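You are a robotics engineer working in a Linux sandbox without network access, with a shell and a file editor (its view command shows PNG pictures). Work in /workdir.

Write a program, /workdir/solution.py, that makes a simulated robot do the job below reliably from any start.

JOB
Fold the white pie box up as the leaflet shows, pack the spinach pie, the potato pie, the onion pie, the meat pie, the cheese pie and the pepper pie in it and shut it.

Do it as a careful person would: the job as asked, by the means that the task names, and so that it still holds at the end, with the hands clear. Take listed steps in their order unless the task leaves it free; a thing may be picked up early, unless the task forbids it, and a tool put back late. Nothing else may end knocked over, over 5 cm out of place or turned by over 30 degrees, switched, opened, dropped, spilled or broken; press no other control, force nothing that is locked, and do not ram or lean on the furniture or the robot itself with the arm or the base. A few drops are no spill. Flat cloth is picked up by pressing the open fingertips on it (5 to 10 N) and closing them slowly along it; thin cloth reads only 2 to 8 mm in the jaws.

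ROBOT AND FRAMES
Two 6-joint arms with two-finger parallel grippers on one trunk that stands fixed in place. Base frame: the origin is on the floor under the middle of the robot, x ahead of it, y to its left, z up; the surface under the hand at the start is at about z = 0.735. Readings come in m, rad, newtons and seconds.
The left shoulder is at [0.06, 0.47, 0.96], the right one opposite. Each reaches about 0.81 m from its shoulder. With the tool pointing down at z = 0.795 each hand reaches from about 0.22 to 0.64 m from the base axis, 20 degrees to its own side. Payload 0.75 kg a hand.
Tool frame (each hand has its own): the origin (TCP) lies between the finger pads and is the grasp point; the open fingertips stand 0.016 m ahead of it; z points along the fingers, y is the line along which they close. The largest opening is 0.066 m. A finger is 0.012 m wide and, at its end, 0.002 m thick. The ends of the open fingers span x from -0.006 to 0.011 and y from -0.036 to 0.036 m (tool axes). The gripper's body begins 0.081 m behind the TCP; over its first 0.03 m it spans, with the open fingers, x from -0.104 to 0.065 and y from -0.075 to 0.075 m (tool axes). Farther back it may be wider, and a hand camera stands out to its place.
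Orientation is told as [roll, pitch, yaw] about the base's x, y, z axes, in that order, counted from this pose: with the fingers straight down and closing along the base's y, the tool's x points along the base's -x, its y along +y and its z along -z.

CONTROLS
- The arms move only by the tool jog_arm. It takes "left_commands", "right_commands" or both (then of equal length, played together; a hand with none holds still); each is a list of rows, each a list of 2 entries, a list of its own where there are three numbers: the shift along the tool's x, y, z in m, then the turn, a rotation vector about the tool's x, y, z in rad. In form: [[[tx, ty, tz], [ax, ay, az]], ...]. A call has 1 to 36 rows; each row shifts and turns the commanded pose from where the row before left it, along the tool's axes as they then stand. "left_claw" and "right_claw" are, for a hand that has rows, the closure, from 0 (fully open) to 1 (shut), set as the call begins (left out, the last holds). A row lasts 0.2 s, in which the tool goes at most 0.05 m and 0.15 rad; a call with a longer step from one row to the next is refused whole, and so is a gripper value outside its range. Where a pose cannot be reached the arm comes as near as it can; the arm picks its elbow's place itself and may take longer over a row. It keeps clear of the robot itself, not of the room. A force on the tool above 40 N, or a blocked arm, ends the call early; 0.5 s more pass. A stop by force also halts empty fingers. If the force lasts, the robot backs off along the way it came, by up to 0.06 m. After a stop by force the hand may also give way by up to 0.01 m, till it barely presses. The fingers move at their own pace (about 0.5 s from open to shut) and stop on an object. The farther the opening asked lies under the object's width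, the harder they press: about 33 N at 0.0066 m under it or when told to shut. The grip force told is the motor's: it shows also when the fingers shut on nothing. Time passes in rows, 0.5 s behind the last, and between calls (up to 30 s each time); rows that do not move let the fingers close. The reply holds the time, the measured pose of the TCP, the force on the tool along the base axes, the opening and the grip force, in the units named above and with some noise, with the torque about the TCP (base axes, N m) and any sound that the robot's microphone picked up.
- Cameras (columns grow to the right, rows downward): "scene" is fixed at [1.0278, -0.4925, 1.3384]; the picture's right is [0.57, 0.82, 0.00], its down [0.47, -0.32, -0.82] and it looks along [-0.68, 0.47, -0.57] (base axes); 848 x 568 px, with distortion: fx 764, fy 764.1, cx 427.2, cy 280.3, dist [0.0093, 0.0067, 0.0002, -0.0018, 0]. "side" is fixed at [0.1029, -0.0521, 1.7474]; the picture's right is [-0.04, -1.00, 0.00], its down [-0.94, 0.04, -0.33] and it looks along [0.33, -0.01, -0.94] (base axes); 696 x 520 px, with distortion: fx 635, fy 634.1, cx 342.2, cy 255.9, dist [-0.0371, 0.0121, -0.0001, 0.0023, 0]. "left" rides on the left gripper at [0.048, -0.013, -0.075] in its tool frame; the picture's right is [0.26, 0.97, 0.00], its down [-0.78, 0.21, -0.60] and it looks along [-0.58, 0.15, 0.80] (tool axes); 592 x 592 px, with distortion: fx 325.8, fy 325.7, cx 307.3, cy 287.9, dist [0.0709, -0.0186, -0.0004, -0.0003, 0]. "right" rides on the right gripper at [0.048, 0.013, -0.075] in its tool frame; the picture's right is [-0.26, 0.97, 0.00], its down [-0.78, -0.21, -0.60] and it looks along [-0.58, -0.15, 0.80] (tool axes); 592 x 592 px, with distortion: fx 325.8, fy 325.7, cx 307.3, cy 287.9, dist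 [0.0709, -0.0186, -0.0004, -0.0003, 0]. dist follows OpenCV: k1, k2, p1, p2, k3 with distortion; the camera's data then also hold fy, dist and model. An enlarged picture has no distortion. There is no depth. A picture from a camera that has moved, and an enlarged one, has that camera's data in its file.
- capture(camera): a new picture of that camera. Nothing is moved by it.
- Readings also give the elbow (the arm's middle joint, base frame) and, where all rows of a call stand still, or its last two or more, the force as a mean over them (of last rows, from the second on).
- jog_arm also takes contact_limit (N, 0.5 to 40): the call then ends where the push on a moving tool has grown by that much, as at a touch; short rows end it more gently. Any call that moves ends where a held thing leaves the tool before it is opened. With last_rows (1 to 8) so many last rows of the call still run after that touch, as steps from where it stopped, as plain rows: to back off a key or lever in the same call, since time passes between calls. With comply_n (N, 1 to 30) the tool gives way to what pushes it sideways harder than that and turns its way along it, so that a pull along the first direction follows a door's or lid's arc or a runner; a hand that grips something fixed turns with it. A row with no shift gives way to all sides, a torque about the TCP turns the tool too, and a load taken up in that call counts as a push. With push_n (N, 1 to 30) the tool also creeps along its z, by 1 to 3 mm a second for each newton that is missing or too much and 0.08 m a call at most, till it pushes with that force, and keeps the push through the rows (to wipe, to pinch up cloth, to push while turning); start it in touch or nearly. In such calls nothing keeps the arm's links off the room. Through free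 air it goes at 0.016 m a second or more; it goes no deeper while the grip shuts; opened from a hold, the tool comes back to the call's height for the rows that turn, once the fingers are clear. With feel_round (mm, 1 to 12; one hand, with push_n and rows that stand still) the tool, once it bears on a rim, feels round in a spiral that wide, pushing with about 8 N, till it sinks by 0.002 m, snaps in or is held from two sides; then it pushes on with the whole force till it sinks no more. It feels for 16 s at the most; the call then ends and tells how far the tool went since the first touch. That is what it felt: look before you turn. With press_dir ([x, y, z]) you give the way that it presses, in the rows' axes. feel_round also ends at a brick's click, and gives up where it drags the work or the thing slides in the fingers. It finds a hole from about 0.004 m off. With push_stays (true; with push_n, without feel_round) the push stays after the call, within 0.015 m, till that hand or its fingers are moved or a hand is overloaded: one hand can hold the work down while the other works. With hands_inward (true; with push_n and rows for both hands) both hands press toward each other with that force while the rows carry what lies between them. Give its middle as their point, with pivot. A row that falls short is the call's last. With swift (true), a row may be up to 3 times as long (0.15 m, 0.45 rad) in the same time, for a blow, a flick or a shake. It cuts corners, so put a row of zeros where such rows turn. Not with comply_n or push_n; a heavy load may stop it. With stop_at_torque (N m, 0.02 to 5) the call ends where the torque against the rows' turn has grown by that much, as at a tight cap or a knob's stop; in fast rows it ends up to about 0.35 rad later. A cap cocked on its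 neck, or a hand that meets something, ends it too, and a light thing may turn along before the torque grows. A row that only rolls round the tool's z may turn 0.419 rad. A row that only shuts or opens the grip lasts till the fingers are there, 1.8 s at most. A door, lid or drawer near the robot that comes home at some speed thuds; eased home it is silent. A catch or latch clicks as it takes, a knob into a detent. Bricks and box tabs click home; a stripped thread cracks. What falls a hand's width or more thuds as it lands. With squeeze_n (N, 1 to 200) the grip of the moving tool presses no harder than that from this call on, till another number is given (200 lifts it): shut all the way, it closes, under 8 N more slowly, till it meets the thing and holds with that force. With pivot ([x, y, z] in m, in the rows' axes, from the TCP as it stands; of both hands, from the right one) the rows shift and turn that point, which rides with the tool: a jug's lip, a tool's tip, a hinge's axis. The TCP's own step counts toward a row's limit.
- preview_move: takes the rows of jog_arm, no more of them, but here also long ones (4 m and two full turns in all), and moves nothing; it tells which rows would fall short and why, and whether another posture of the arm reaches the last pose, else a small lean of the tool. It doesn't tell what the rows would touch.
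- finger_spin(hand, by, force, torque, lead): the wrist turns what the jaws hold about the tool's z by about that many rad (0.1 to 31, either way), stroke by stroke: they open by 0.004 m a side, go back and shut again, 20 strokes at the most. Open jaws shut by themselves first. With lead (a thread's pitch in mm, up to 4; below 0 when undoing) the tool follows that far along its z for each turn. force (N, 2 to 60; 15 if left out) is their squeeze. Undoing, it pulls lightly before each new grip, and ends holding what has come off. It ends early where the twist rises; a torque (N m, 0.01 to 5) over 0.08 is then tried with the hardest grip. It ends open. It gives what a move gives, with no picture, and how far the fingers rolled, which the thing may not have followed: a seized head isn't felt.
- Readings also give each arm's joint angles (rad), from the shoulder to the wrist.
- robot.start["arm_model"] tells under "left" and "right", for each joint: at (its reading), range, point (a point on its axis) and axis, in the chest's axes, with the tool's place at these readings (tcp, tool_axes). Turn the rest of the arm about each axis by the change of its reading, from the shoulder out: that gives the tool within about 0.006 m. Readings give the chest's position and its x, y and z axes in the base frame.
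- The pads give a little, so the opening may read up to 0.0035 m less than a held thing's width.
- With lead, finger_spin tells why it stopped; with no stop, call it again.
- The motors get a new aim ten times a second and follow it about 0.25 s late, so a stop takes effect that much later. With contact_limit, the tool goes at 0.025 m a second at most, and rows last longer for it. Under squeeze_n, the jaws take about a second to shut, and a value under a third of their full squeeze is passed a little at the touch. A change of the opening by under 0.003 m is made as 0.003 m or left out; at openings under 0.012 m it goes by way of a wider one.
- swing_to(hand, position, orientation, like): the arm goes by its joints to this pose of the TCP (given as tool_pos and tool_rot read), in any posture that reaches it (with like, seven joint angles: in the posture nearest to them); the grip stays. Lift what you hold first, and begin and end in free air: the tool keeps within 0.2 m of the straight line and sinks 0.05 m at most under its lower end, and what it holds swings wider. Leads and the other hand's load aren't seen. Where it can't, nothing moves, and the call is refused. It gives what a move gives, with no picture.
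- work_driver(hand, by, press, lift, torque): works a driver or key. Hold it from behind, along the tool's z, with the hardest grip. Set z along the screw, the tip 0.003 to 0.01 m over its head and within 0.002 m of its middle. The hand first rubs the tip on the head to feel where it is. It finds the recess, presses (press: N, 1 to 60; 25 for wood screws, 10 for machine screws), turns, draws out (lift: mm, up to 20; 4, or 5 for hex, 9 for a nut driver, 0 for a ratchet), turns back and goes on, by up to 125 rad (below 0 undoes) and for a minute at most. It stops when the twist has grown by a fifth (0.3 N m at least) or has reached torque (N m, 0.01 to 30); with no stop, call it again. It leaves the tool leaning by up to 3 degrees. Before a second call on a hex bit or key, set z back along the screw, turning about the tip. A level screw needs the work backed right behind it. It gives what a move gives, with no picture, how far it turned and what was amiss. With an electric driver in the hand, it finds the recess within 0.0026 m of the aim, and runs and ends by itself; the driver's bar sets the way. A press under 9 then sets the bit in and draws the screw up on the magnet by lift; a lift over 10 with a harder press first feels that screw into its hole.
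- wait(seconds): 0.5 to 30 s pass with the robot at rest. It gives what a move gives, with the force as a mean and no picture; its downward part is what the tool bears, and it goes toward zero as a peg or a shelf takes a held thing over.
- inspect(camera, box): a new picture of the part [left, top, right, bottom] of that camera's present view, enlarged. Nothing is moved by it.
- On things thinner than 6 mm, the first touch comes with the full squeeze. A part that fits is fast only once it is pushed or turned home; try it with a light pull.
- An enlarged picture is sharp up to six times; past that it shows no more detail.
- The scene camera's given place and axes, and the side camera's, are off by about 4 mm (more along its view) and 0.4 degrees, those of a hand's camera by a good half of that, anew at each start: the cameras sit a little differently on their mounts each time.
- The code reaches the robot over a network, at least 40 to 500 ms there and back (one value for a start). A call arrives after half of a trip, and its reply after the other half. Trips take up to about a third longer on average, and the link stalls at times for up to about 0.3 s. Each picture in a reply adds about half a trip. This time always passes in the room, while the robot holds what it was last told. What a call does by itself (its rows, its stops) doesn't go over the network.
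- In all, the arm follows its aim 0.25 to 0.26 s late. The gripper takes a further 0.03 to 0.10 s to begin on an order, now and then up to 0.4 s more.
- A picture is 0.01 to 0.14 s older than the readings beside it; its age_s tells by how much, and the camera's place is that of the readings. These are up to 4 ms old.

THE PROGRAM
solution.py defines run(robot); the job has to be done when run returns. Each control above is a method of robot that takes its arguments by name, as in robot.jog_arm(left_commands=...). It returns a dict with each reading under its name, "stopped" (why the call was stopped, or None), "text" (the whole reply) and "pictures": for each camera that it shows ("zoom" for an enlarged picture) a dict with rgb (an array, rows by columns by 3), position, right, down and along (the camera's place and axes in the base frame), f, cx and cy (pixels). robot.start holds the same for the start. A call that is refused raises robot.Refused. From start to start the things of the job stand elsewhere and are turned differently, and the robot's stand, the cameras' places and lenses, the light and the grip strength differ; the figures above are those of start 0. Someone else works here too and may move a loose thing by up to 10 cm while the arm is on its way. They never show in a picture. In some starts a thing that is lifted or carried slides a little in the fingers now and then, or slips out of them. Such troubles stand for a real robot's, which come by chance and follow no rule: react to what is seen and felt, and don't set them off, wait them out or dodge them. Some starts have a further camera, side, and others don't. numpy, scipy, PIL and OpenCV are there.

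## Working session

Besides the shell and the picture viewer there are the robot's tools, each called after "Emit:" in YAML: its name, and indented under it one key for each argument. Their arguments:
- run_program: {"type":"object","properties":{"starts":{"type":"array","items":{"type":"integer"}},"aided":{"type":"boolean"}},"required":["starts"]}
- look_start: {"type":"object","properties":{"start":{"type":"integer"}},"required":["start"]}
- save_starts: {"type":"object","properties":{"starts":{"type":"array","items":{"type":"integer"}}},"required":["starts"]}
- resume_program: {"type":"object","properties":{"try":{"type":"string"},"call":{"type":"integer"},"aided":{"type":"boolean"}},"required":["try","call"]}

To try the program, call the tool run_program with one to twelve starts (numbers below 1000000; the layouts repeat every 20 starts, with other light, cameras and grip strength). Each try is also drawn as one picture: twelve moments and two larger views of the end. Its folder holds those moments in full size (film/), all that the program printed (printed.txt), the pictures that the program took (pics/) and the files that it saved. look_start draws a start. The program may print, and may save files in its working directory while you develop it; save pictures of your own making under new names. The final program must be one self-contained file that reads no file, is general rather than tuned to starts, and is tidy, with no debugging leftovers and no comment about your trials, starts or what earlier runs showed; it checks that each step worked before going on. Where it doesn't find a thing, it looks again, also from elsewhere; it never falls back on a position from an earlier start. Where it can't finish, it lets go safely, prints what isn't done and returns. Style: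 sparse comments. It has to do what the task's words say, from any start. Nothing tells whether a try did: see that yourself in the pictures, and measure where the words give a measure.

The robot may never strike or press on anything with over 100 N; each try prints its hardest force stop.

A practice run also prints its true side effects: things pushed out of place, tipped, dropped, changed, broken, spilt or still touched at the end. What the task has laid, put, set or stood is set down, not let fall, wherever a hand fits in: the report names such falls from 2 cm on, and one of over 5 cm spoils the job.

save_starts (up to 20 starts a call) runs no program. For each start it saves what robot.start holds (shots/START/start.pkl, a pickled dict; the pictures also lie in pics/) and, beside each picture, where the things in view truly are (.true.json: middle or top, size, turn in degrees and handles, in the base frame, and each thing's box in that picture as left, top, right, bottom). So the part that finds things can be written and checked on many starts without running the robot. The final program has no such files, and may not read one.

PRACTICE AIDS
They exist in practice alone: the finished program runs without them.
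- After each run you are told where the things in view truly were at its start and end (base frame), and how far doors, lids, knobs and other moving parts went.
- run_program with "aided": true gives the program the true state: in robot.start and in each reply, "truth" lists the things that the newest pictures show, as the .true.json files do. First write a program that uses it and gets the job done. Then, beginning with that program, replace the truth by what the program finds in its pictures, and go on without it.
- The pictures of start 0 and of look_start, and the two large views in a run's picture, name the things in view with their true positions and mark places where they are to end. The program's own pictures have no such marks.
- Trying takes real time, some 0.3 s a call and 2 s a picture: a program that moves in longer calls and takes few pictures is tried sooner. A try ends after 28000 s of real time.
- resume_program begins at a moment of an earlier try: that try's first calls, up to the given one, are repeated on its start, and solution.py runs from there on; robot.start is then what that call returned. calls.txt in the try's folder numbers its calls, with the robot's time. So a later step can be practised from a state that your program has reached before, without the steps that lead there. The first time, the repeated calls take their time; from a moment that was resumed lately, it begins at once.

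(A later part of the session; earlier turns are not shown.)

```bash
cd /workdir && cat src/c_see.py src/c_track.py
```

```text
def edge_peaks(strength, steps):
    """Sub-pixel place and height of the strongest response in each row."""
    k = np.clip(strength.argmax(1), 1, strength.shape[1] - 2)
    i = np.arange(len(k))
    a, b, c = strength[i, k - 1], strength[i, k], strength[i, k + 1]
    shift = np.clip(0.5 * (a - c) / np.minimum(a - 2 * b + c, -1e-6), -1, 1)
    return steps[k] + shift * (steps[1] - steps[0]), b


def finger_edges(opening):
    """Points on the outline that the fingers show to their own camera, and the outline's direction there."""
    pts, along = [], []
    near, far = np.array([0.0079, opening / 2, TIP]), np.array([-0.0016, opening / 2, TIP])
    for s in (-1, 1):
        for start, way, spread, flip in ((near, -EX, np.linspace(0.0015, 0.008, 7), 1),
                                         (far, np.array([-0.357, 0.096, -1]), np.linspace(0.002, 0.035, 12), 1),
                                         (near + 0.0031 * EY, np.array([0.201, 0.438, -1]),
                                          np.linspace(0.002, 0.025, 10), -1)):
            pts += [(start + way * t) * [1, s, 1] for t in spread]
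            along += [way * [1, s, 1] * flip * s] * len(spread)
    return np.array(pts), np.array(along)


def fit_mount(views, mount, opening):
    """Corrects the camera's place on the hand by where the open fingers appear."""
    P, along = finger_edges(opening)
    X, t = inv(mount), np.zeros(3)
    images = [cv2.GaussianBlur(v.rgb[..., 0].astype(np.float32), (0, 0), 0.7) for v in views]
    for reach in (22, 14, 8, 4, 3):
        px = views[0].pixels(apply(X, P + t))
        d = views[0].pixels(apply(X, P + t + along * 0.0005)) - px
        n = np.c_[-d[:, 1], d[:, 0]] / np.linalg.norm(d, axis=1)[:, None]
        steps = np.arange(-reach - 1, reach + 1.1, 0.5)
        found = []
        for image in images:
            profile = np.minimum(sample(image, px[:, None] + steps[:, None] * n[:, None]), 200)
            rise = (profile[:, 4:] - profile[:, :-4]) * (profile[:, :-4].min(1, keepdims=True) < 80)
            found.append(edge_peaks(rise * np.clip((130 - profile[:, :-4]) / 30, 0, 1), steps[2:-2]))

        def misfit(x):
            moved = ((views[0].pixels(apply(X, P + x)) - px) * n).sum(1)
            return np.r_[np.concatenate([(moved - at)[height > 20] for at, height in found]), x / 0.01]
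        t = least_squares(misfit, t, loss='cauchy', f_scale=max(0.4, reach / 6), x_scale=0.001).x
    return pose(-t) @ mount


def card_votes(view, camera, P):
    """+1 where the points P look like white card, -1 where like wood, 0 where hidden or unseen."""
    Q = apply(inv(camera), P)
    px = view.pixels(Q)
    rgb = sample(cv2.GaussianBlur(view.rgb, (0, 0), 1), px).astype(np.float32) + 4
    vote = np.clip((0.72 - np.log(rgb[..., 0] / rgb[..., 2])) / 0.2, -1, 1)
    lit = np.where(vote > 0, np.clip((rgb[..., 1] - 85) / 30, 0, 1), np.clip((rgb[..., 0] - 65) / 25, 0, 1))
    return vote * lit * (view.within(px) & (Q[..., 2] > 0.03))


def find_blank(views, table):
    """Rough place of the flat blank from (view, camera pose) pairs, and how well it matches (0 to 1)."""
    cell, half = 0.005, 80
    xs, ys = np.arange(-0.25, 1.1, cell), np.arange(-0.7, 0.85, cell)
    P = np.stack(list(np.meshgrid(xs, ys)) + [np.full((len(ys), len(xs)), table + CARD)], -1)
    votes = np.clip(sum(card_votes(v, T, P) for v, T in views), -1, 1).astype(np.float32)
    best = (-1.0, None)
    for yaw in np.radians(np.arange(-180, 180, 3)):
        R = rotv(EZ * yaw)[:2, :2]
        shape = np.zeros((2 * half + 1,) * 2, np.uint8)
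        for _, _, outline in PANELS.values():
            cv2.fillConvexPoly(shape, np.round((outline @ R.T / cell + half) * 16).astype(np.int32), 1, shift=4)
        disc = cv2.getStructuringElement(cv2.MORPH_ELLIPSE, (11, 11))
        ring, core = cv2.dilate(shape, disc) - shape, cv2.erode(shape, disc)
        kernel = (shape - 0.7 * core - ring).astype(np.float32)
        _, score, _, (i, j) = cv2.minMaxLoc(cv2.matchTemplate(votes, kernel, cv2.TM_CCORR))
        score /= np.abs(kernel).sum()
        if score > best[0]:
            best = (score, pose([xs[i + half], ys[j + half], table + CARD / 2], rotv(EZ * yaw)))
    return best[1], best[0]


FLAT_POINTS = np.vstack([np.c_[p[cut], np.full(cut.sum(), CARD / 2)] for p, _, cut in EDGES.values()])
FLAT_NORMALS = np.vstack([np.c_[n[cut], np.zeros(cut.sum())] for _, n, cut in EDGES.values()])


def image_normals(view, Q, along, outward):
    px = view.pixels(Q)
    d = view.pixels(Q + 0.0005 * along) - px
    n = np.c_[d[:, 1], -d[:, 0]] / (np.linalg.norm(d, axis=1)[:, None] + 1e-9)
    return px, n * np.where(((view.pixels(Q + 0.0005 * outward) - px) * n).sum(1) < 0, -1, 1)[:, None]


def fit_flat(view, C, reaches=(40, 30, 20, 12, 8, 5, 4, 3)):
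    """Fits C, the flat blank's pose in the camera's frame, to its outline; also gives the matched edge points."""
    image = cv2.GaussianBlur(view.rgb.astype(np.float32), (0, 0), 0.7)
    for reach in reaches:
        Q = apply(C, FLAT_POINTS)
        px, n = image_normals(view, Q, np.cross(EZ, FLAT_NORMALS) @ C[:3, :3].T, FLAT_NORMALS @ C[:3, :3].T)
        steps = np.arange(-reach - 3, reach + 3.1, 0.5)
        profile = sample(image, px[:, None] + steps[:, None] * n[:, None])
        beyond = profile[:, np.minimum(np.arange(len(steps) - 4) + 10, len(steps) - 1)]
        wood = (beyond[..., 0] > (55 if reach > 5 else 42)) & (beyond[..., 0] > 1.45 * beyond[..., 2])
        drop = (profile[:, :-4, 2] - profile[:, 4:, 2]) * (1 - 0.3 * np.abs(steps[2:-2]) / reach)
        at, height = edge_peaks(drop * (wood | (reach < 6) & (beyond[..., 0] > 60)), steps[2:-2])
        target = px + at[:, None] * n
        ok = (height > 22) & view.within(target, 4) & view.within(px, 4) & (Q[:, 2] > 0.03)
        P, target, n = FLAT_POINTS[ok], target[ok], n[ok]

        def misfit(x):
            moved = view.pixels(apply(pose(x[:3], rotv(x[3:])) @ C, P))
            return np.r_[((moved - target) * n).sum(1), x[:3] * (reach * 100 if reach > 8 else 50), x[3:] * 10]
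        fit = least_squares(misfit, np.zeros(6), loss='cauchy', f_scale=max(0.6, reach / 5),
                            x_scale=[0.001] * 3 + [0.005] * 3, max_nfev=15)
        C = pose(fit.x[:3], rotv(fit.x[3:])) @ C
    good = np.abs(fit.fun[:-6]) < 1.0
    return C, (P[good], target[good], n[good]), good.mean() if len(good) else 0.0


def table_edge(view, camera):
    """The y at which the table top ends on the left, or None."""
    xs, ys = np.arange(0.31, 0.56, 0.003), np.arange(0.25, 0.6, 0.001)
    Q = apply(inv(camera), np.stack(list(np.meshgrid(ys, xs))[::-1] + [np.full((len(xs), len(ys)), TABLE)], -1))
    px = view.pixels(Q)
    rgb = sample(cv2.GaussianBlur(view.rgb, (0, 0), 1), px).astype(np.float32) + 4
    woody, lit = np.log(rgb[..., 0] / rgb[..., 2]), view.within(px) & (rgb[..., 0] > 50)
    drop = np.clip(woody[:, :-6] - woody[:, 6:], 0, 1) * lit[:, :-6] * lit[:, 6:] * (woody[:, :-6] > 0.7)
    at, height = edge_peaks(np.sqrt(drop).mean(0)[None], ys[3:-3])
    return at[0] if height[0] > 0.2 else None


def _prisms():
    """Each panel as planes (normals, offsets), and which of them are white rather than cut."""
    out = {}
    for name, (_, _, outline) in PANELS.items():
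        edge = np.roll(outline, -1, 0) - outline
        sides = np.c_[edge[:, 1], -edge[:, 0]] / np.linalg.norm(edge, axis=1)[:, None]
        _, normals, cut = EDGES[name]
        white = [cut[normals @ n > 0.9999].mean() < 0.5 if (normals @ n > 0.9999).any() else False for n in sides]
        out[name] = (np.vstack([np.c_[sides, np.zeros(len(sides))], EZ, -EZ]),
                     np.r_[(outline * sides).sum(1), CARD / 2, CARD / 2], np.r_[white, True, True])
    return out


PRISMS = _prisms()
RIM_PANEL = np.concatenate([np.full(2 * len(p), k) for k, (p, _, _) in enumerate(EDGES.values())])
RIM_POINT = np.vstack([np.c_[p, np.full(len(p), z)] for p, _, _ in EDGES.values() for z in (-CARD / 2, CARD / 2)])
RIM_ALONG = np.vstack([np.c_[-n[:, 1], n[:, 0], np.zeros(len(n))] for _, n, _ in EDGES.values() for _ in range(2)])
POSE_KEYS = ('x', 'y', 'yaw', 'roll', 'pitch', 'rise')
FOLDS = [name for name in PANELS if name != 'floor']


def carried_by(name):
    """A panel and all that hang on it."""
    return [name] + [child for other in FOLDS if PANELS[other][0] == name for child in carried_by(other)]


def cast(frames, rays):
    """For rays from the frames' origin: how far each goes to the card, and whether it meets a white face."""
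    depth, white = np.full(len(rays), np.inf), np.zeros(len(rays), bool)
    for name, F in frames.items():
        normals, offsets, faces = PRISMS[name]
        normals = normals @ F[:3, :3].T
        slope = normals @ rays.T + 1e-12
        t = (offsets + normals @ F[:3, 3])[:, None] / slope
        entries = np.where(slope < 0, t, -np.inf)
        entry = entries.max(0)
        hit = (entry > 0) & (entry < depth) & (entry < np.where(slope > 0, t, np.inf).min(0))
        depth[hit], white[hit] = entry[hit], faces[entries[:, hit].argmax(0)]
    return depth, white


class Sight:
    """A picture made ready for matching; slack is how far its camera may be off, in m and in rad."""

    def __init__(self, view, camera, slack):
        self.view, self.camera, self.slack = view, camera, np.repeat(slack, 3)
        rgb = cv2.GaussianBlur(view.rgb.astype(np.float32), (0, 0), 0.9)
        self.whiteness = np.log(rgb[..., 2] + 8) - 0.5 * np.log(rgb[..., 0] + 8)
        dark = (rgb.max(2) < 0.31 * np.percentile(rgb[..., 0], 90)).astype(np.uint8)
        hands = cv2.dilate(cv2.morphologyEx(dark, cv2.MORPH_OPEN, np.ones((9, 9))), np.ones((9, 9)))
        self.clear = np.pad(1 - hands[4:-4, 4:-4], 4).astype(np.float32)

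    def rims(self, frames, among=None):
        """Rim points with white card to one side only: their numbers, pixels, normals out of the white, and weights."""
        view, I = self.view, inv(self.camera)
        frames = {name: I @ F for name, F in frames.items()}
        index = np.arange(len(RIM_PANEL)) if among is None else among
        F = np.array(list(frames.values()))[RIM_PANEL[index]]
        Q = np.einsum('nij,nj->ni', F[:, :3, :3], RIM_POINT[index]) + F[:, :3, 3]
        along = np.einsum('nij,nj->ni', F[:, :3, :3], RIM_ALONG[index])
        keep = view.within(view.pixels(Q), -20) & (Q[:, 2] > 0.03)
        keep[keep] = cast(frames, Q[keep])[0] > 1 - 0.0008 / Q[keep, 2]
        index, Q, along = index[keep], Q[keep], along[keep]
        aside = np.cross(Q, along)
        aside *= (1.5 * Q[:, 2] / view.f[0] / (np.linalg.norm(aside, axis=1) + 1e-9))[:, None]
        side = cast(frames, Q - aside)[1].astype(int) - cast(frames, Q + aside)[1]
        index, Q, along, aside = (a[side != 0] for a in (index, Q, along, aside * side[:, None]))
        px, n = image_normals(view, Q, along, aside / np.linalg.norm(aside, axis=1)[:, None])
        return index, px, n, np.minimum(np.linalg.norm(view.pixels(Q + 0.004 * along) - px, axis=1) / 4, 1)

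    def profiles(self, px, n, reach):
        """Along each normal, pixel by pixel: by how much the whiteness drops, and whether the place is in view."""
        if not len(px):
            return np.zeros((2, 0, 2 * reach + 1))
        spots = px[:, None] + np.arange(-reach - 1.5, reach + 2)[:, None] * n[:, None]
        values = sample(self.whiteness, spots)
        clear = sample(self.clear, (spots[:, 1:-2] + spots[:, 2:-1]) / 2)
        return (values[:, :-3] - values[:, 3:]) * clear, clear

    def pixels(self, frames, index, nudge=np.zeros(6)):
        F = np.array(list(frames.values()))[RIM_PANEL[index]]
        P = np.einsum('nij,nj->ni', F[:, :3, :3], RIM_POINT[index]) + F[:, :3, 3]
        return self.view.pixels(apply(inv(self.camera @ pose(nudge[:3], rotv(nudge[3:]))), P))


def merit(drop, clear, blur):
    """How much each place of a profile speaks for an edge there or within blur pixels, and how much against."""
    strength = np.clip(drop / 0.2, 0, 1).astype(np.float32)
    if blur and len(strength):
        strength = cv2.blur(cv2.dilate(strength, np.ones((1, blur // 2 * 2 + 1))), (blur // 2 * 2 + 1, 1))
    return (strength - 0.4) * clear


class Match:
    """Fits the state of the box to its rims in several pictures; spread says how far each value may be off."""

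    def __init__(self, sights, state, spread):
        self.sights, self.spread = sights, spread
        self.prior = {key: state.get(key, 0.0) for key in (*POSE_KEYS, *FOLDS)}
        self.state = dict(self.prior)
        self.nudges = [np.zeros(6) for _ in sights]

    def linearised(self, keys):
        """For each picture its rims, and by how many pixels they move for one spread of each value."""
        frames = placed(self.state)
        steps = [0.01 if self.state[key] >= 0 else -0.01 for key in keys]
        moved = [placed({**self.state, key: self.state[key] + step * self.spread[key]}) for key, step in zip(keys, steps)]
        for sight in self.sights:
            index, px, n, weight = sight.rims(frames)
            J = np.array([((sight.pixels(other, index) - px) * n).sum(1) / step for other, step in zip(moved, steps)])
            yield sight, index, px, n, weight, J.T

    def shift(self, keys, x):
        for key, value in zip(keys, x):
            self.state[key] += value * self.spread[key]

    def offsets(self, keys):
        return np.array([(self.state[key] - self.prior[key]) / self.spread[key] for key in keys])

    def search_pose(self, keys):
        rng = np.random.default_rng(0)
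        for scale in (1.0, 0.5, 0.25):
            trials = np.vstack([np.zeros(len(keys)), rng.normal(0, scale, (1200, len(keys)))])
            score = -((trials + self.offsets(keys)) ** 2).sum(1)
            for sight, _, px, n, weight, J in self.linearised(keys):
                if len(px):
                    usual = scale * np.sqrt((J ** 2).sum(1).mean())
                    reach = int(min(3 * usual, 120)) + 4
                    table = merit(*sight.profiles(px, n, reach), int(usual / 3) + 3)
                    at = np.clip(np.rint(J @ trials.T).astype(int) + reach, 0, 2 * reach)
                    score += weight @ np.take_along_axis(table, at, 1)
            self.shift(keys, trials[score.argmax()])

    def search_fold(self, name):
        among = np.flatnonzero(np.isin(RIM_PANEL, [list(PANELS).index(k) for k in carried_by(name)]))
        step = 1.5 if name in ('back', 'lid') else 3
        angles = self.prior[name] + np.arange(-2.5 * self.spread[name], 2.5 * self.spread[name] + 0.1, step)
        angles = angles[(angles > -15) & (angles < 130)]
        scores = []
        for angle in angles:
            frames, score = placed({**self.state, name: angle}), -0.5 * ((angle - self.prior[name]) / self.spread[name]) ** 2
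            for sight in self.sights:
                _, px, n, weight = sight.rims(frames, among)
                score += weight @ merit(*sight.profiles(px, n, 4), 4)[:, 4]
            scores.append(score)
        self.state[name] = angles[np.argmax(scores)]

    def refine(self, reaches):
        keys = list(self.spread)
        size = len(keys) + 6 * len(self.sights)
        for reach in reaches:
            A, b, w, self.seen = [], [], [], []
            for k, (sight, index, px, n, weight, J) in enumerate(self.linearised(keys)):
                drop, clear = sight.profiles(px, n, reach + 1)
                at, height = edge_peaks(drop * (1 - 0.4 * np.abs(np.linspace(-1, 1, 2 * reach + 3))), np.arange(-reach - 1, reach + 2))
                found, frames = height > 0.07, placed(self.state)
                rows = np.zeros((len(px), size))
                rows[:, :len(keys)] = J
                for i, e in enumerate(np.diag(sight.slack)):
                    rows[:, len(keys) + 6 * k + i] = ((sight.pixels(frames, index, 0.01 * e) - px) * n).sum(1) * 100
                A.append(rows[found]), b.append(at[found]), w.append((weight * np.minimum(height / 0.2, 1))[found])
                self.seen.append((index, weight * clear[:, reach + 1], found & (np.abs(at) < 2)))
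            A, b, w = np.vstack(A), np.concatenate(b), np.concatenate(w) * 0.25
            start, x = np.concatenate([self.offsets(keys)] + self.nudges), np.zeros(size)
            for scale in (reach, reach / 2, reach / 3, reach / 4):
                W = w / (1 + ((A @ x - b) / max(scale, 0.8)) ** 2) ** 2
                H = A.T @ (A * W[:, None]) + np.eye(size)
                x = np.linalg.solve(H, A.T @ (W * b) - start)
            self.shift(keys, x)
            for sight, nudge, d in zip(self.sights, self.nudges, x[len(keys):].reshape(-1, 6)):
                nudge += d
                sight.camera = sight.camera @ pose(d[:3] * sight.slack[:3], rotv(d[3:] * sight.slack[3:]))
        self.doubt = {key: s * self.spread[key] for key, s in zip(keys, np.sqrt(np.diag(np.linalg.inv(H))))}

    def support(self, names=PANELS):
        """How many rim points of these panels should show, and which share of them does."""
        wanted = [list(PANELS).index(name) for name in names]
        index, weight, found = (np.concatenate(part) for part in zip(*self.seen))
        weight = weight * np.isin(RIM_PANEL[index], wanted)
        return weight.sum(), weight @ found / (weight.sum() + 1e-9)

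    def fit(self):
        self.search_pose([key for key in POSE_KEYS if key in self.spread])
        loose = [name for name in FOLDS if self.spread.get(name, 0) > 5]
        if loose:
            self.refine((4,))
        for name in loose:
            self.search_fold(name)
        self.refine((7, 5, 4, 3))
        return self
```

```bash
cd /workdir && cat src/d_arm.py src/e_cal.py src/f_job.py
```

```text
STIFFNESS = np.array([140.0, 265.0, 260.0, 55.0, 80.0, 10.0])


# By how much a joint trails its aim: a bias, its friction, and the growth of both with the hand's reach.
LAG = np.array([[0, 2.3, 0, 0], [-8, 20, -48, 26], [0, 6.7, 0, 0], [0, 3, 0, 0], [0, 3.8, 0, 0], [0, 3, 0, 0]]) / 1000
LAG_SPREAD = np.array([[1.5, 0.6, 0, 0], [5, 1.5, 20, 4], [4, 0.7, 15, 0], [8, 0.5, 0, 0], [4, 0.6, 0, 0], [8, 0.5, 0, 0]]) / 1000


class Trouble(Exception):
    pass


class Blocked(Trouble):
    pass


class Arm:
    """One arm: its command, what it reads, where it truly is, and the friction by which it trails."""

    def __init__(self, name, start):
        self.name = name
        self.chain = Chain(start['arm_model'][name], np.array(start['chest position']))
        self.offset, self.base, self.hand = np.zeros(6), np.eye(4), np.eye(4)
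        self.lag, self.lag_cov = LAG.copy(), np.array([np.diag(s) ** 2 for s in LAG_SPREAD])
        self.heading, self.touch = np.zeros(6), TIP * EZ
        self.take(start)
        self.cmd, self.q_cmd, self.q_goal = self.read.copy(), self.q.copy(), self.q.copy()
        self.mount = inv(self.read) @ View(start['pictures'][name]).T

    def take(self, reply):
        self.read = pose(reply[self.name + '_tool_pos'],
                         Rot.from_euler('xyz', reply[self.name + '_tool_rot']).as_matrix() @ DOWN)
        self.q = self.chain.ik(self.read, np.array(reply[self.name + '_joint angles'])[self.chain.keep])[0]
        self.opening = reply[self.name + '_opening']

    def true(self, q):
        return self.base @ self.chain.fk(q + self.offset) @ self.hand

    @property
    def at(self):
        return self.true(self.q)

    @property
    def goal(self):
        return self.true(self.q_goal)

    @property
    def camera(self):
        return self.at @ self.mount

    def set_errors(self, x):
        self.offset, self.base, self.hand = x[:6], pose(x[6:9], rotv(x[9:12])), pose(x[12:15], rotv(x[15:18]))

    def solve(self, T, q):
        q, miss = self.chain.ik(inv(self.base) @ T @ inv(self.hand), q + self.offset)
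        return q - self.offset, miss

    def posture(self, T):
        """Joint angles for a pose with the elbow up and the wrist bent down; None if there are none."""
        for twist, roll in product((0.0, 1.4, -1.4), (0.0, 2.0, -2.0)):
            q, miss = self.solve(T, np.array([0.7, 0.6, 1.4, twist, 1.0, roll]))
            if miss < 0.001 and q[4] > 0:
                return q
        return None

    def joints(self, path):
        """Joint angles along a path of true poses."""
        out, q = [], self.q_goal
        for T in path:
            q, miss = self.solve(T, q)
            if miss > 0.004:
                raise Trouble(f'the {self.name} hand cannot reach {T[:3, 3].round(3).tolist()} {q.round(2).tolist()}')
            out.append(q)
        return out

    def aims(self, qs, forces):
        """Joint aims that lead each moving joint by its friction, and by the force that the fingertips are to give."""
        out = []
        for q, force in zip(qs, forces):
            self.heading = np.clip(self.heading + (q - self.q_goal) / 0.001, -1, 1)
            self.q_goal, self.force = q, np.asarray(force, float)
            T, J = self.chain.jac(q)
            give = J.T @ np.r_[force, np.cross(T[:3, :3] @ self.touch, force)] / STIFFNESS
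            if force[2] < -1:
                self.heading[1:3] = np.sign(give[1:3])
            out.append(q + (self.lag * self.lag_terms(J)).sum(1) + give)
        return out

    def lag_terms(self, J):
        reach = -J[2, 1] - 0.48
        return np.c_[np.ones(6), self.heading, np.full(6, reach), self.heading * reach]

    def learn(self, moved):
        """Updates the friction estimate after a move through free air."""
        for j, h in enumerate(self.lag_terms(self.chain.jac(self.q)[1])):
            P = self.lag_cov[j] + np.diag([LAG_SPREAD[j, 0] * 0.35, 0, 0, 0]) ** 2
            noise = 0.002 if abs(moved[j]) > 0.003 else 0.002 + self.lag[j, 1]
            gain = P @ h / (h @ P @ h + noise ** 2)
            self.lag[j] += gain * np.clip(self.q_cmd[j] - self.q[j] - h @ self.lag[j], -0.03, 0.03)
            self.lag_cov[j] = P - np.outer(gain, h @ P)


def padded(items, count):
    return items + [items[-1]] * (count - len(items))


class Rig:
    """Both arms, moved in true poses."""

    def __init__(self, robot):
        self.robot = robot
        self.left, self.right = Arm('left', robot.start), Arm('right', robot.start)
        self.arms = (self.left, self.right)
        self.reply = robot.start

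    def take(self, reply):
        self.reply = reply
        for arm in self.arms:
            arm.take(reply)

    def play(self, joints, claws=None, forces=None, free=True, rest=1, **options):
        """Plays lists of joint angles, one a row, for one arm or both."""
        count = max(len(qs) for qs in joints.values()) + rest
        aims, before = {}, {arm: arm.q for arm in joints}
        for arm, qs in joints.items():
            push = list(np.reshape((forces or {}).get(arm, np.zeros(3)), (-1, 3)))
            aims[arm] = arm.aims(padded(qs, count), padded(push, count))
        options.update({arm.name + '_claw': float(c) for arm, c in (claws or {}).items()})
        waiting = [{arm: aims[arm][i] for arm in joints} for i in range(count)]
        for _ in range(20):
            waiting = self.send(waiting, options)
            if not waiting:
                break
        if free and not forces:
            for arm in joints:
                arm.learn(arm.q - before[arm])

    def send(self, waiting, options):
        """Sends one call's worth of joint aims and gives back those that are still to be played."""
        last, steps = {arm: arm.q_cmd for arm in waiting[0]}, []
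        for aim_ in waiting:
            jumps = [inv(arm.chain.fk(last[arm])) @ arm.chain.fk(q) for arm, q in aim_.items()]
            parts = max(len(line(np.eye(4), D, 0.043, 0.13)) for D in jumps)
            steps += [{arm: last[arm] + (q - last[arm]) * (k + 1) / parts for arm, q in aim_.items()} for k in range(parts)]
            last = aim_
        rows, poses = {}, {}
        for arm in last:
            poses[arm] = [arm.cmd] + [arm.chain.fk(step[arm]) for step in steps[:36]]
            moves = [inv(A) @ B for A, B in zip(poses[arm], poses[arm][1:])]
            rows[arm.name + '_commands'] = [[D[:3, 3].tolist(), logr(D[:3, :3]).tolist()] for D in moves]
        self.take(self.robot.jog_arm(**rows, **options))
        stopped = str(self.reply['stopped'] or '')
        if 'out of reach' in self.reply['text']:
            log('short:', [l for l in self.reply['text'].splitlines() if 'out of reach' in l])
        for arm in last:
            arm.cmd, arm.q_cmd = (arm.read.copy(), arm.q.copy()) if stopped else (poses[arm][-1], steps[:36][-1][arm])
        if not stopped:
            return steps[36:]
        log('stopped:', stopped[:120])
        if 'left the tool' in stopped:
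            row = re.search(r'row (\d+)', stopped)
            return steps[min(int(row.group(1)) if row else 1, len(steps)) - 1:]
        for arm in last:
            arm.q_goal = arm.q.copy()
        raise Blocked('a hand ran into something')

    def follow(self, paths, **options):
        return self.play({arm: arm.joints(path) for arm, path in paths.items()}, **options)

    def go(self, arm, *stops, step=0.03, claw=None, force=None, **options):
        """Moves one hand in straight lines through the given poses."""
        path, T = [], arm.goal
        for stop in stops:
            path += line(T, stop, step, min(0.12, step * 8))
            T = stop
        return self.follow({arm: path}, claws=None if claw is None else {arm: claw},
                           forces=None if force is None else {arm: force}, **options)

    def swing(self, goals, claws=None, rest=1):
        """Moves hands to poses by their joints; for free air."""
        ends = {arm: arm.posture(T) for arm, T in goals.items()}
        for arm, q in ends.items():
            if q is None:
                raise Trouble(f'the {arm.name} hand cannot reach {np.round(goals[arm][:3, 3], 3)}')
        n = max(int(np.max(np.abs(q - arm.q_goal) / [0.06, 0.06, 0.08, 0.12, 0.12, 0.12])) + 1 for arm, q in ends.items())
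        return self.play({arm: list(np.linspace(arm.q_goal, q, n + 1)[1:]) for arm, q in ends.items()}, claws, rest=rest)

    def settle(self, arm, T, within=0.0012, tries=3):
        for _ in range(tries):
            if np.linalg.norm(arm.at[:3, 3] - T[:3, 3]) < within:
                break
            arm.q_goal = arm.q.copy()
            self.go(arm, T, step=0.01)

    def grip(self, arm, claw, rows=3, **options):
        return self.play({arm: [arm.q_goal] * rows}, claws={arm: claw}, free=False, rest=0, **options)

    def picture(self, name):
        return View(self.robot.capture(camera=name)['pictures'][name])


ERROR_SPREAD = np.array([0.03, 0.03, 0.03, 0.07, 0.07, 0.07] + [0.006] * 3 + [0.008] * 3 + [0.0004] * 3 + [0.004] * 3)


def flat_pose(x, y, yaw):
    return pose([x, y, TABLE + CARD / 2], rotv(EZ * yaw))


def yaw_of(T):
    return np.arctan2(T[1, 0], T[0, 0])


class Survey:
    """Finds the arms' errors, and the blank's place, from the hands' pictures of the flat blank."""

    def __init__(self, arms):
        self.arms = arms
        self.errors = {arm: np.zeros(len(ERROR_SPREAD)) for arm in arms}
        self.places, self.shots = [], []

    def moved(self, box):
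        self.places.append(np.array([box[0, 3], box[1, 3], yaw_of(box)]))

    @property
    def box(self):
        return flat_pose(*self.places[-1])

    def add(self, arm, view, guess, reaches):
        """Takes a picture in if the outline fits it; gives the blank's pose in the camera's frame, or None."""
        C, (P, target, n), share = fit_flat(view, inv(arm.camera) @ guess, reaches)
        if share < 0.85 or len(P) < 80:
            return None

        def misfit(x):
            return ((view.pixels(apply(C @ pose(x[:3], rotv(x[3:])), P)) - target) * n).sum(1)
        J = np.array([misfit(1e-5 * e) - misfit(-1e-5 * e) for e in np.eye(6)]).T / 2e-5
        centre = apply(inv(C), np.zeros(3))
        A = np.block([[np.eye(3), np.cross(np.eye(3), centre).T * -1], [np.zeros((3, 3)), np.eye(3)]])
        cov = np.linalg.inv(J.T @ J + np.eye(6)) + A @ np.diag([0.0005] * 3 + [0.002] * 3) ** 2 @ A.T
        self.shots.append((arm, arm.q.copy(), len(self.places) - 1, C, np.linalg.cholesky(np.linalg.inv(cov)).T))
        return C

    def solve(self):
        size = len(ERROR_SPREAD)

        def unpack(x):
            for i, arm in enumerate(self.arms):
                self.errors[arm] = x[i * size:(i + 1) * size] * ERROR_SPREAD
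                arm.set_errors(self.errors[arm])
            return x[2 * size:].reshape(-1, 3)

        def misfit(x):
            places = unpack(x)
            out = [x[:2 * size], (places - self.places).ravel()]
            for arm, q, place, C, weight in self.shots:
                D = inv(arm.true(q) @ arm.mount @ C) @ flat_pose(*places[place])
                out.append(weight @ np.r_[D[:3, 3], logr(D[:3, :3])])
            return np.concatenate(out)
        x = np.r_[np.concatenate([self.errors[arm] / ERROR_SPREAD for arm in self.arms]), np.ravel(self.places)]
        fit = least_squares(misfit, x, loss='soft_l1', f_scale=2.5, x_scale='jac', max_nfev=15)
        self.places = list(unpack(fit.x))
        return np.sqrt(np.mean(fit.fun[len(x):] ** 2))


FINGER = np.array([0.0031, 0.0, TIP])
PARK = {'left': pose([0.33, 0.36, 0.98], aim(-40, 0)), 'right': pose([0.33, -0.33, 0.98], aim(40, 0))}




def finger_points(opening, length=0.06):
    """Points on the edges of both fingers, in the tool's frame."""
    t = np.arange(0, length, 0.002)
    return np.vstack([np.c_[x, s * y, TIP - t] for s in (-1, 1) for x in (-0.0016 - 0.357 * t, 0.0079 + 0.2 * t)
                      for y in (opening / 2 + 0.096 * t, opening / 2 + 0.002 + 0.44 * t)])


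def lowest_point(R, opening):
    """The middle of the fingertips' lowest edge."""
    P = finger_points(opening, 0.001)
    height = P @ R[2]
    return P[height < height.min() + 0.0005].mean(0)


class Job:
    def __init__(self, robot):
        self.rig = Rig(robot)
        self.left, self.right = self.rig.arms
        self.fixed = {name: View(p) for name, p in robot.start['pictures'].items() if name in ('scene', 'side')}
        self.survey = Survey(self.rig.arms)
        self.state, self.held = {}, {}

    @property
    def box(self):
        return placed(self.state)['floor']

    def lies_at(self, T):
        self.state.update(x=T[0, 3], y=T[1, 3], yaw=np.degrees(yaw_of(T)))

    def calibrate(self):
        rig, survey = self.rig, self.survey
        views = [View(p) for p in rig.robot.start['pictures'].values()]
        self.lies_at(find_blank([(v, v.T) for v in views], TABLE)[0])
        survey.moved(self.box)
        for arm, s, other in ((self.left, 1, self.right), (self.right, -1, self.left)):
            rig.swing({other: PARK[other.name]})
            seen = []
            x0, y0 = min(self.box[0, 3], 0.45), self.box[1, 3] if s > 0 else min(self.box[1, 3] - 0.04, 0.0)
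            for x, y, z, heading, lean, roll in ((-0.09, 0.02, 0.95, -15, 5, 0), (-0.06, 0.07, 0.88, -10, 15, 0),
                                                 (-0.02, 0.02, 0.86, -50, 20, -100), (0.03, -0.03, 0.87, -70, 25, -160),
                                                 (0.05, 0.0, 0.86, -70, 30, -30), (-0.02, 0.0, 0.86, -90, 25, 0),
                                                 (-0.06, 0.08, 0.87, -125, 20, 20)):
                rig.swing({arm: pose([x0 + x, y0 + y * s, z], aim(heading * s, lean, roll * s))}, rest=2)
                view = rig.picture(arm.name)
                seen.append(view)
                if len(seen) == 1:
                    arm.mount = fit_mount(seen, inv(arm.read) @ view.T, arm.opening)
                    guess = find_blank([(view, arm.camera)], TABLE)[0]
                else:
                    guess = survey.box
                if survey.add(arm, view, guess, (30, 20, 12, 8, 5, 4, 3)) is not None:
                    rms = survey.solve()
                    log(arm.name, len(survey.shots), round(rms, 2), survey.places[-1] * [1000, 1000, 57.3])
            arm.mount = fit_mount(seen, arm.mount, arm.opening)
            survey.solve()
            log(arm.name, survey.errors[arm] * 1000)
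        self.lies_at(survey.box)

    def tip(self, u, v, z, R, point=FINGER):
        """The tool pose that puts a point of the fingers at (u, v) on the box and z over the table, in mm."""
        R = self.box[:3, :3] @ R
        return pose(apply(self.box, [u / 1000, v / 1000, z / 1000 - CARD / 2]) - R @ point, R)

    def overlook(self, arm, v):
        """Looks down on the box from over its middle line."""
        heading = -20 if arm is self.left else 45
        R = aim(heading, 10)
        self.rig.swing({arm: self.tip(0, v, 0, R, apply(arm.mount, unit([0, -0.38, 1]) * 0.3))}, claws={arm: 0})
        self.look(arm, 'over')

    def where(self, arm, point=FINGER):
        return (apply(inv(self.box), apply(arm.at, point)) + [0, 0, CARD / 2]) * 1000

    def move(self, *changes, pace=1.0, **options):
        """Takes the box through the given states; each hand that holds a panel goes with it."""
        paths = {arm: [] for arm in self.held}
        for change in changes:
            start, frames = self.state, placed(self.state)
            now = {arm: inv(frames[panel]) @ (paths[arm][-1] if paths[arm] else arm.goal)
                   for arm, (panel, _) in self.held.items()}

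            def hands(s):
                frames = placed(between(start, change, s))
                return {arm: frames[panel] @ blend(now[arm], local, s) for arm, (panel, local) in self.held.items()}
            probes = [hands(s) for s in np.linspace(0, 1, 5)]
            count = max(sum(len(line(a[arm], b[arm], 0.003, 0.022)) for a, b in zip(probes, probes[1:])) for arm in paths)
            count = int(np.ceil(count / 5 / pace))
            for i in range(count):
                for arm, T in hands((i + 1) / count).items():
                    paths[arm].append(T)
            self.state = between(start, change, 1)
        return self.rig.follow(paths, free=False, **options)

    def clasp(self, name, along, radius, skew=0.0, flip=1):
        """A tool pose on a panel: the fingers on both faces, pointing at its crease from radius mm."""
        R = rotv(EZ * np.radians(skew)) @ np.c_[-flip * EY, flip * EZ, -EX]
        return crease(name, along) @ pose(EX * radius / 1000 - R @ FINGER, R)

    def take(self, arm, name, local, bent=0.0, opening=0.052, standoff=0.055, via=(), look=True):
        """Grips a panel by its faces, which bends it by the given angle."""
        def stops():
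            F = placed(self.state)[name]
            end = F @ turn_about(*PANELS[name][1], np.radians(bent)) @ local
            astride = pose(apply(F @ local, FINGER) - apply(end, FINGER)) @ end
            away = F[:3, :3] @ local[:3, 2] * -standoff
            return pose(away) @ astride, pose(away * 0.8) @ astride, astride, end
        rig = self.rig
        for stop in via:
            rig.swing({arm: stop}, rest=0)
        rig.swing({arm: stops()[0]}, claws={arm: 1 - opening / 0.066})
        if look:
            self.look(arm, f'take {name}')
        rig.go(arm, *stops()[1:3], step=0.015)
        rig.go(arm, stops()[3], claw=1, free=False, rest=2)
        log('take', name, arm.opening)
        self.state[name], self.held[arm] = self.state.get(name, 0.0) + bent, (name, local)

    def against(self, name, state, R, along, radius, opening=0.0, level=False, finger=1):
        """The tool pose in which a fingertip, radius mm from a panel's crease, touches its outer face."""
        F = placed(state)[name]
        spot = apply(F @ crease(name, along), EX * radius / 1000)
        T = pose(spot - R @ (FINGER + finger * EY * opening / 2), R)
        fingers = finger_points(opening)
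        fingers = fingers[finger * fingers[:, 1] >= 0] if opening else fingers
        way = F[:3, 2] * [1, 1, not level]
        for _ in range(3):
            P = apply(inv(F) @ T, fingers)
            depth = P[_inside(PANELS[name][2], P[:, :2], 0.001), 2].max(initial=-0.004) + CARD / 2
            T = pose(-way * depth / (way @ way)) @ T
        return T

    def let_go(self, arm, opening=0.03, standoff=0.055):
        del self.held[arm]
        self.rig.grip(arm, 1 - opening / 0.066, rows=2)
        self.rig.go(arm, back(arm.goal, standoff), step=0.018)

    def press(self, spots, force, opening=0.03):
        """Sets fingertips on the flat card, at (u, v, tool axes) for each hand, and presses."""
        rig = self.rig
        at = {arm: self.tip(u, v, 3, self.box[:3, :3].T @ R, lowest_point(R, opening)) for arm, (u, v, R) in spots.items()}
        rig.swing({arm: up(T, 0.075) for arm, T in at.items()}, claws={arm: 1 - opening / 0.066 for arm in at})
        rig.follow({arm: line(arm.goal, up(T, 0.012), 0.022) + line(up(T, 0.012), T, 0.005) for arm, T in at.items()}, free=False)
        rig.follow({arm: [T] * 2 for arm, T in at.items()}, forces={arm: -EZ * force for arm in at})

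    def lift(self, *arms):
        self.rig.follow({arm: line(arm.goal, up(arm.goal, 0.08), 0.022) for arm in arms}, free=False)

    def drag(self, x, y):
        """Slides the flat blank square to a new place under the fingertips of both hands."""
        spots = {self.right: (-40, -130, aim(50, 15)), self.left: (30, 170, aim(-35, 10))}
        self.press(spots, 6)
        local = {arm: apply(inv(self.box), arm.goal[:3, 3]) for arm in spots}
        goal = flat_pose(x, y, 0)
        way = line(self.box, goal, 0.014, 0.045)
        pull = 3 * unit(goal[:3, 3] - self.box[:3, 3] + 1e-9) - 6 * EZ
        self.rig.follow({arm: [pose(apply(B, local[arm]), spots[arm][2]) for B in way] for arm in spots},
                        forces={arm: pull for arm in spots})
        self.lies_at(goal)
        self.lift(*spots)
```

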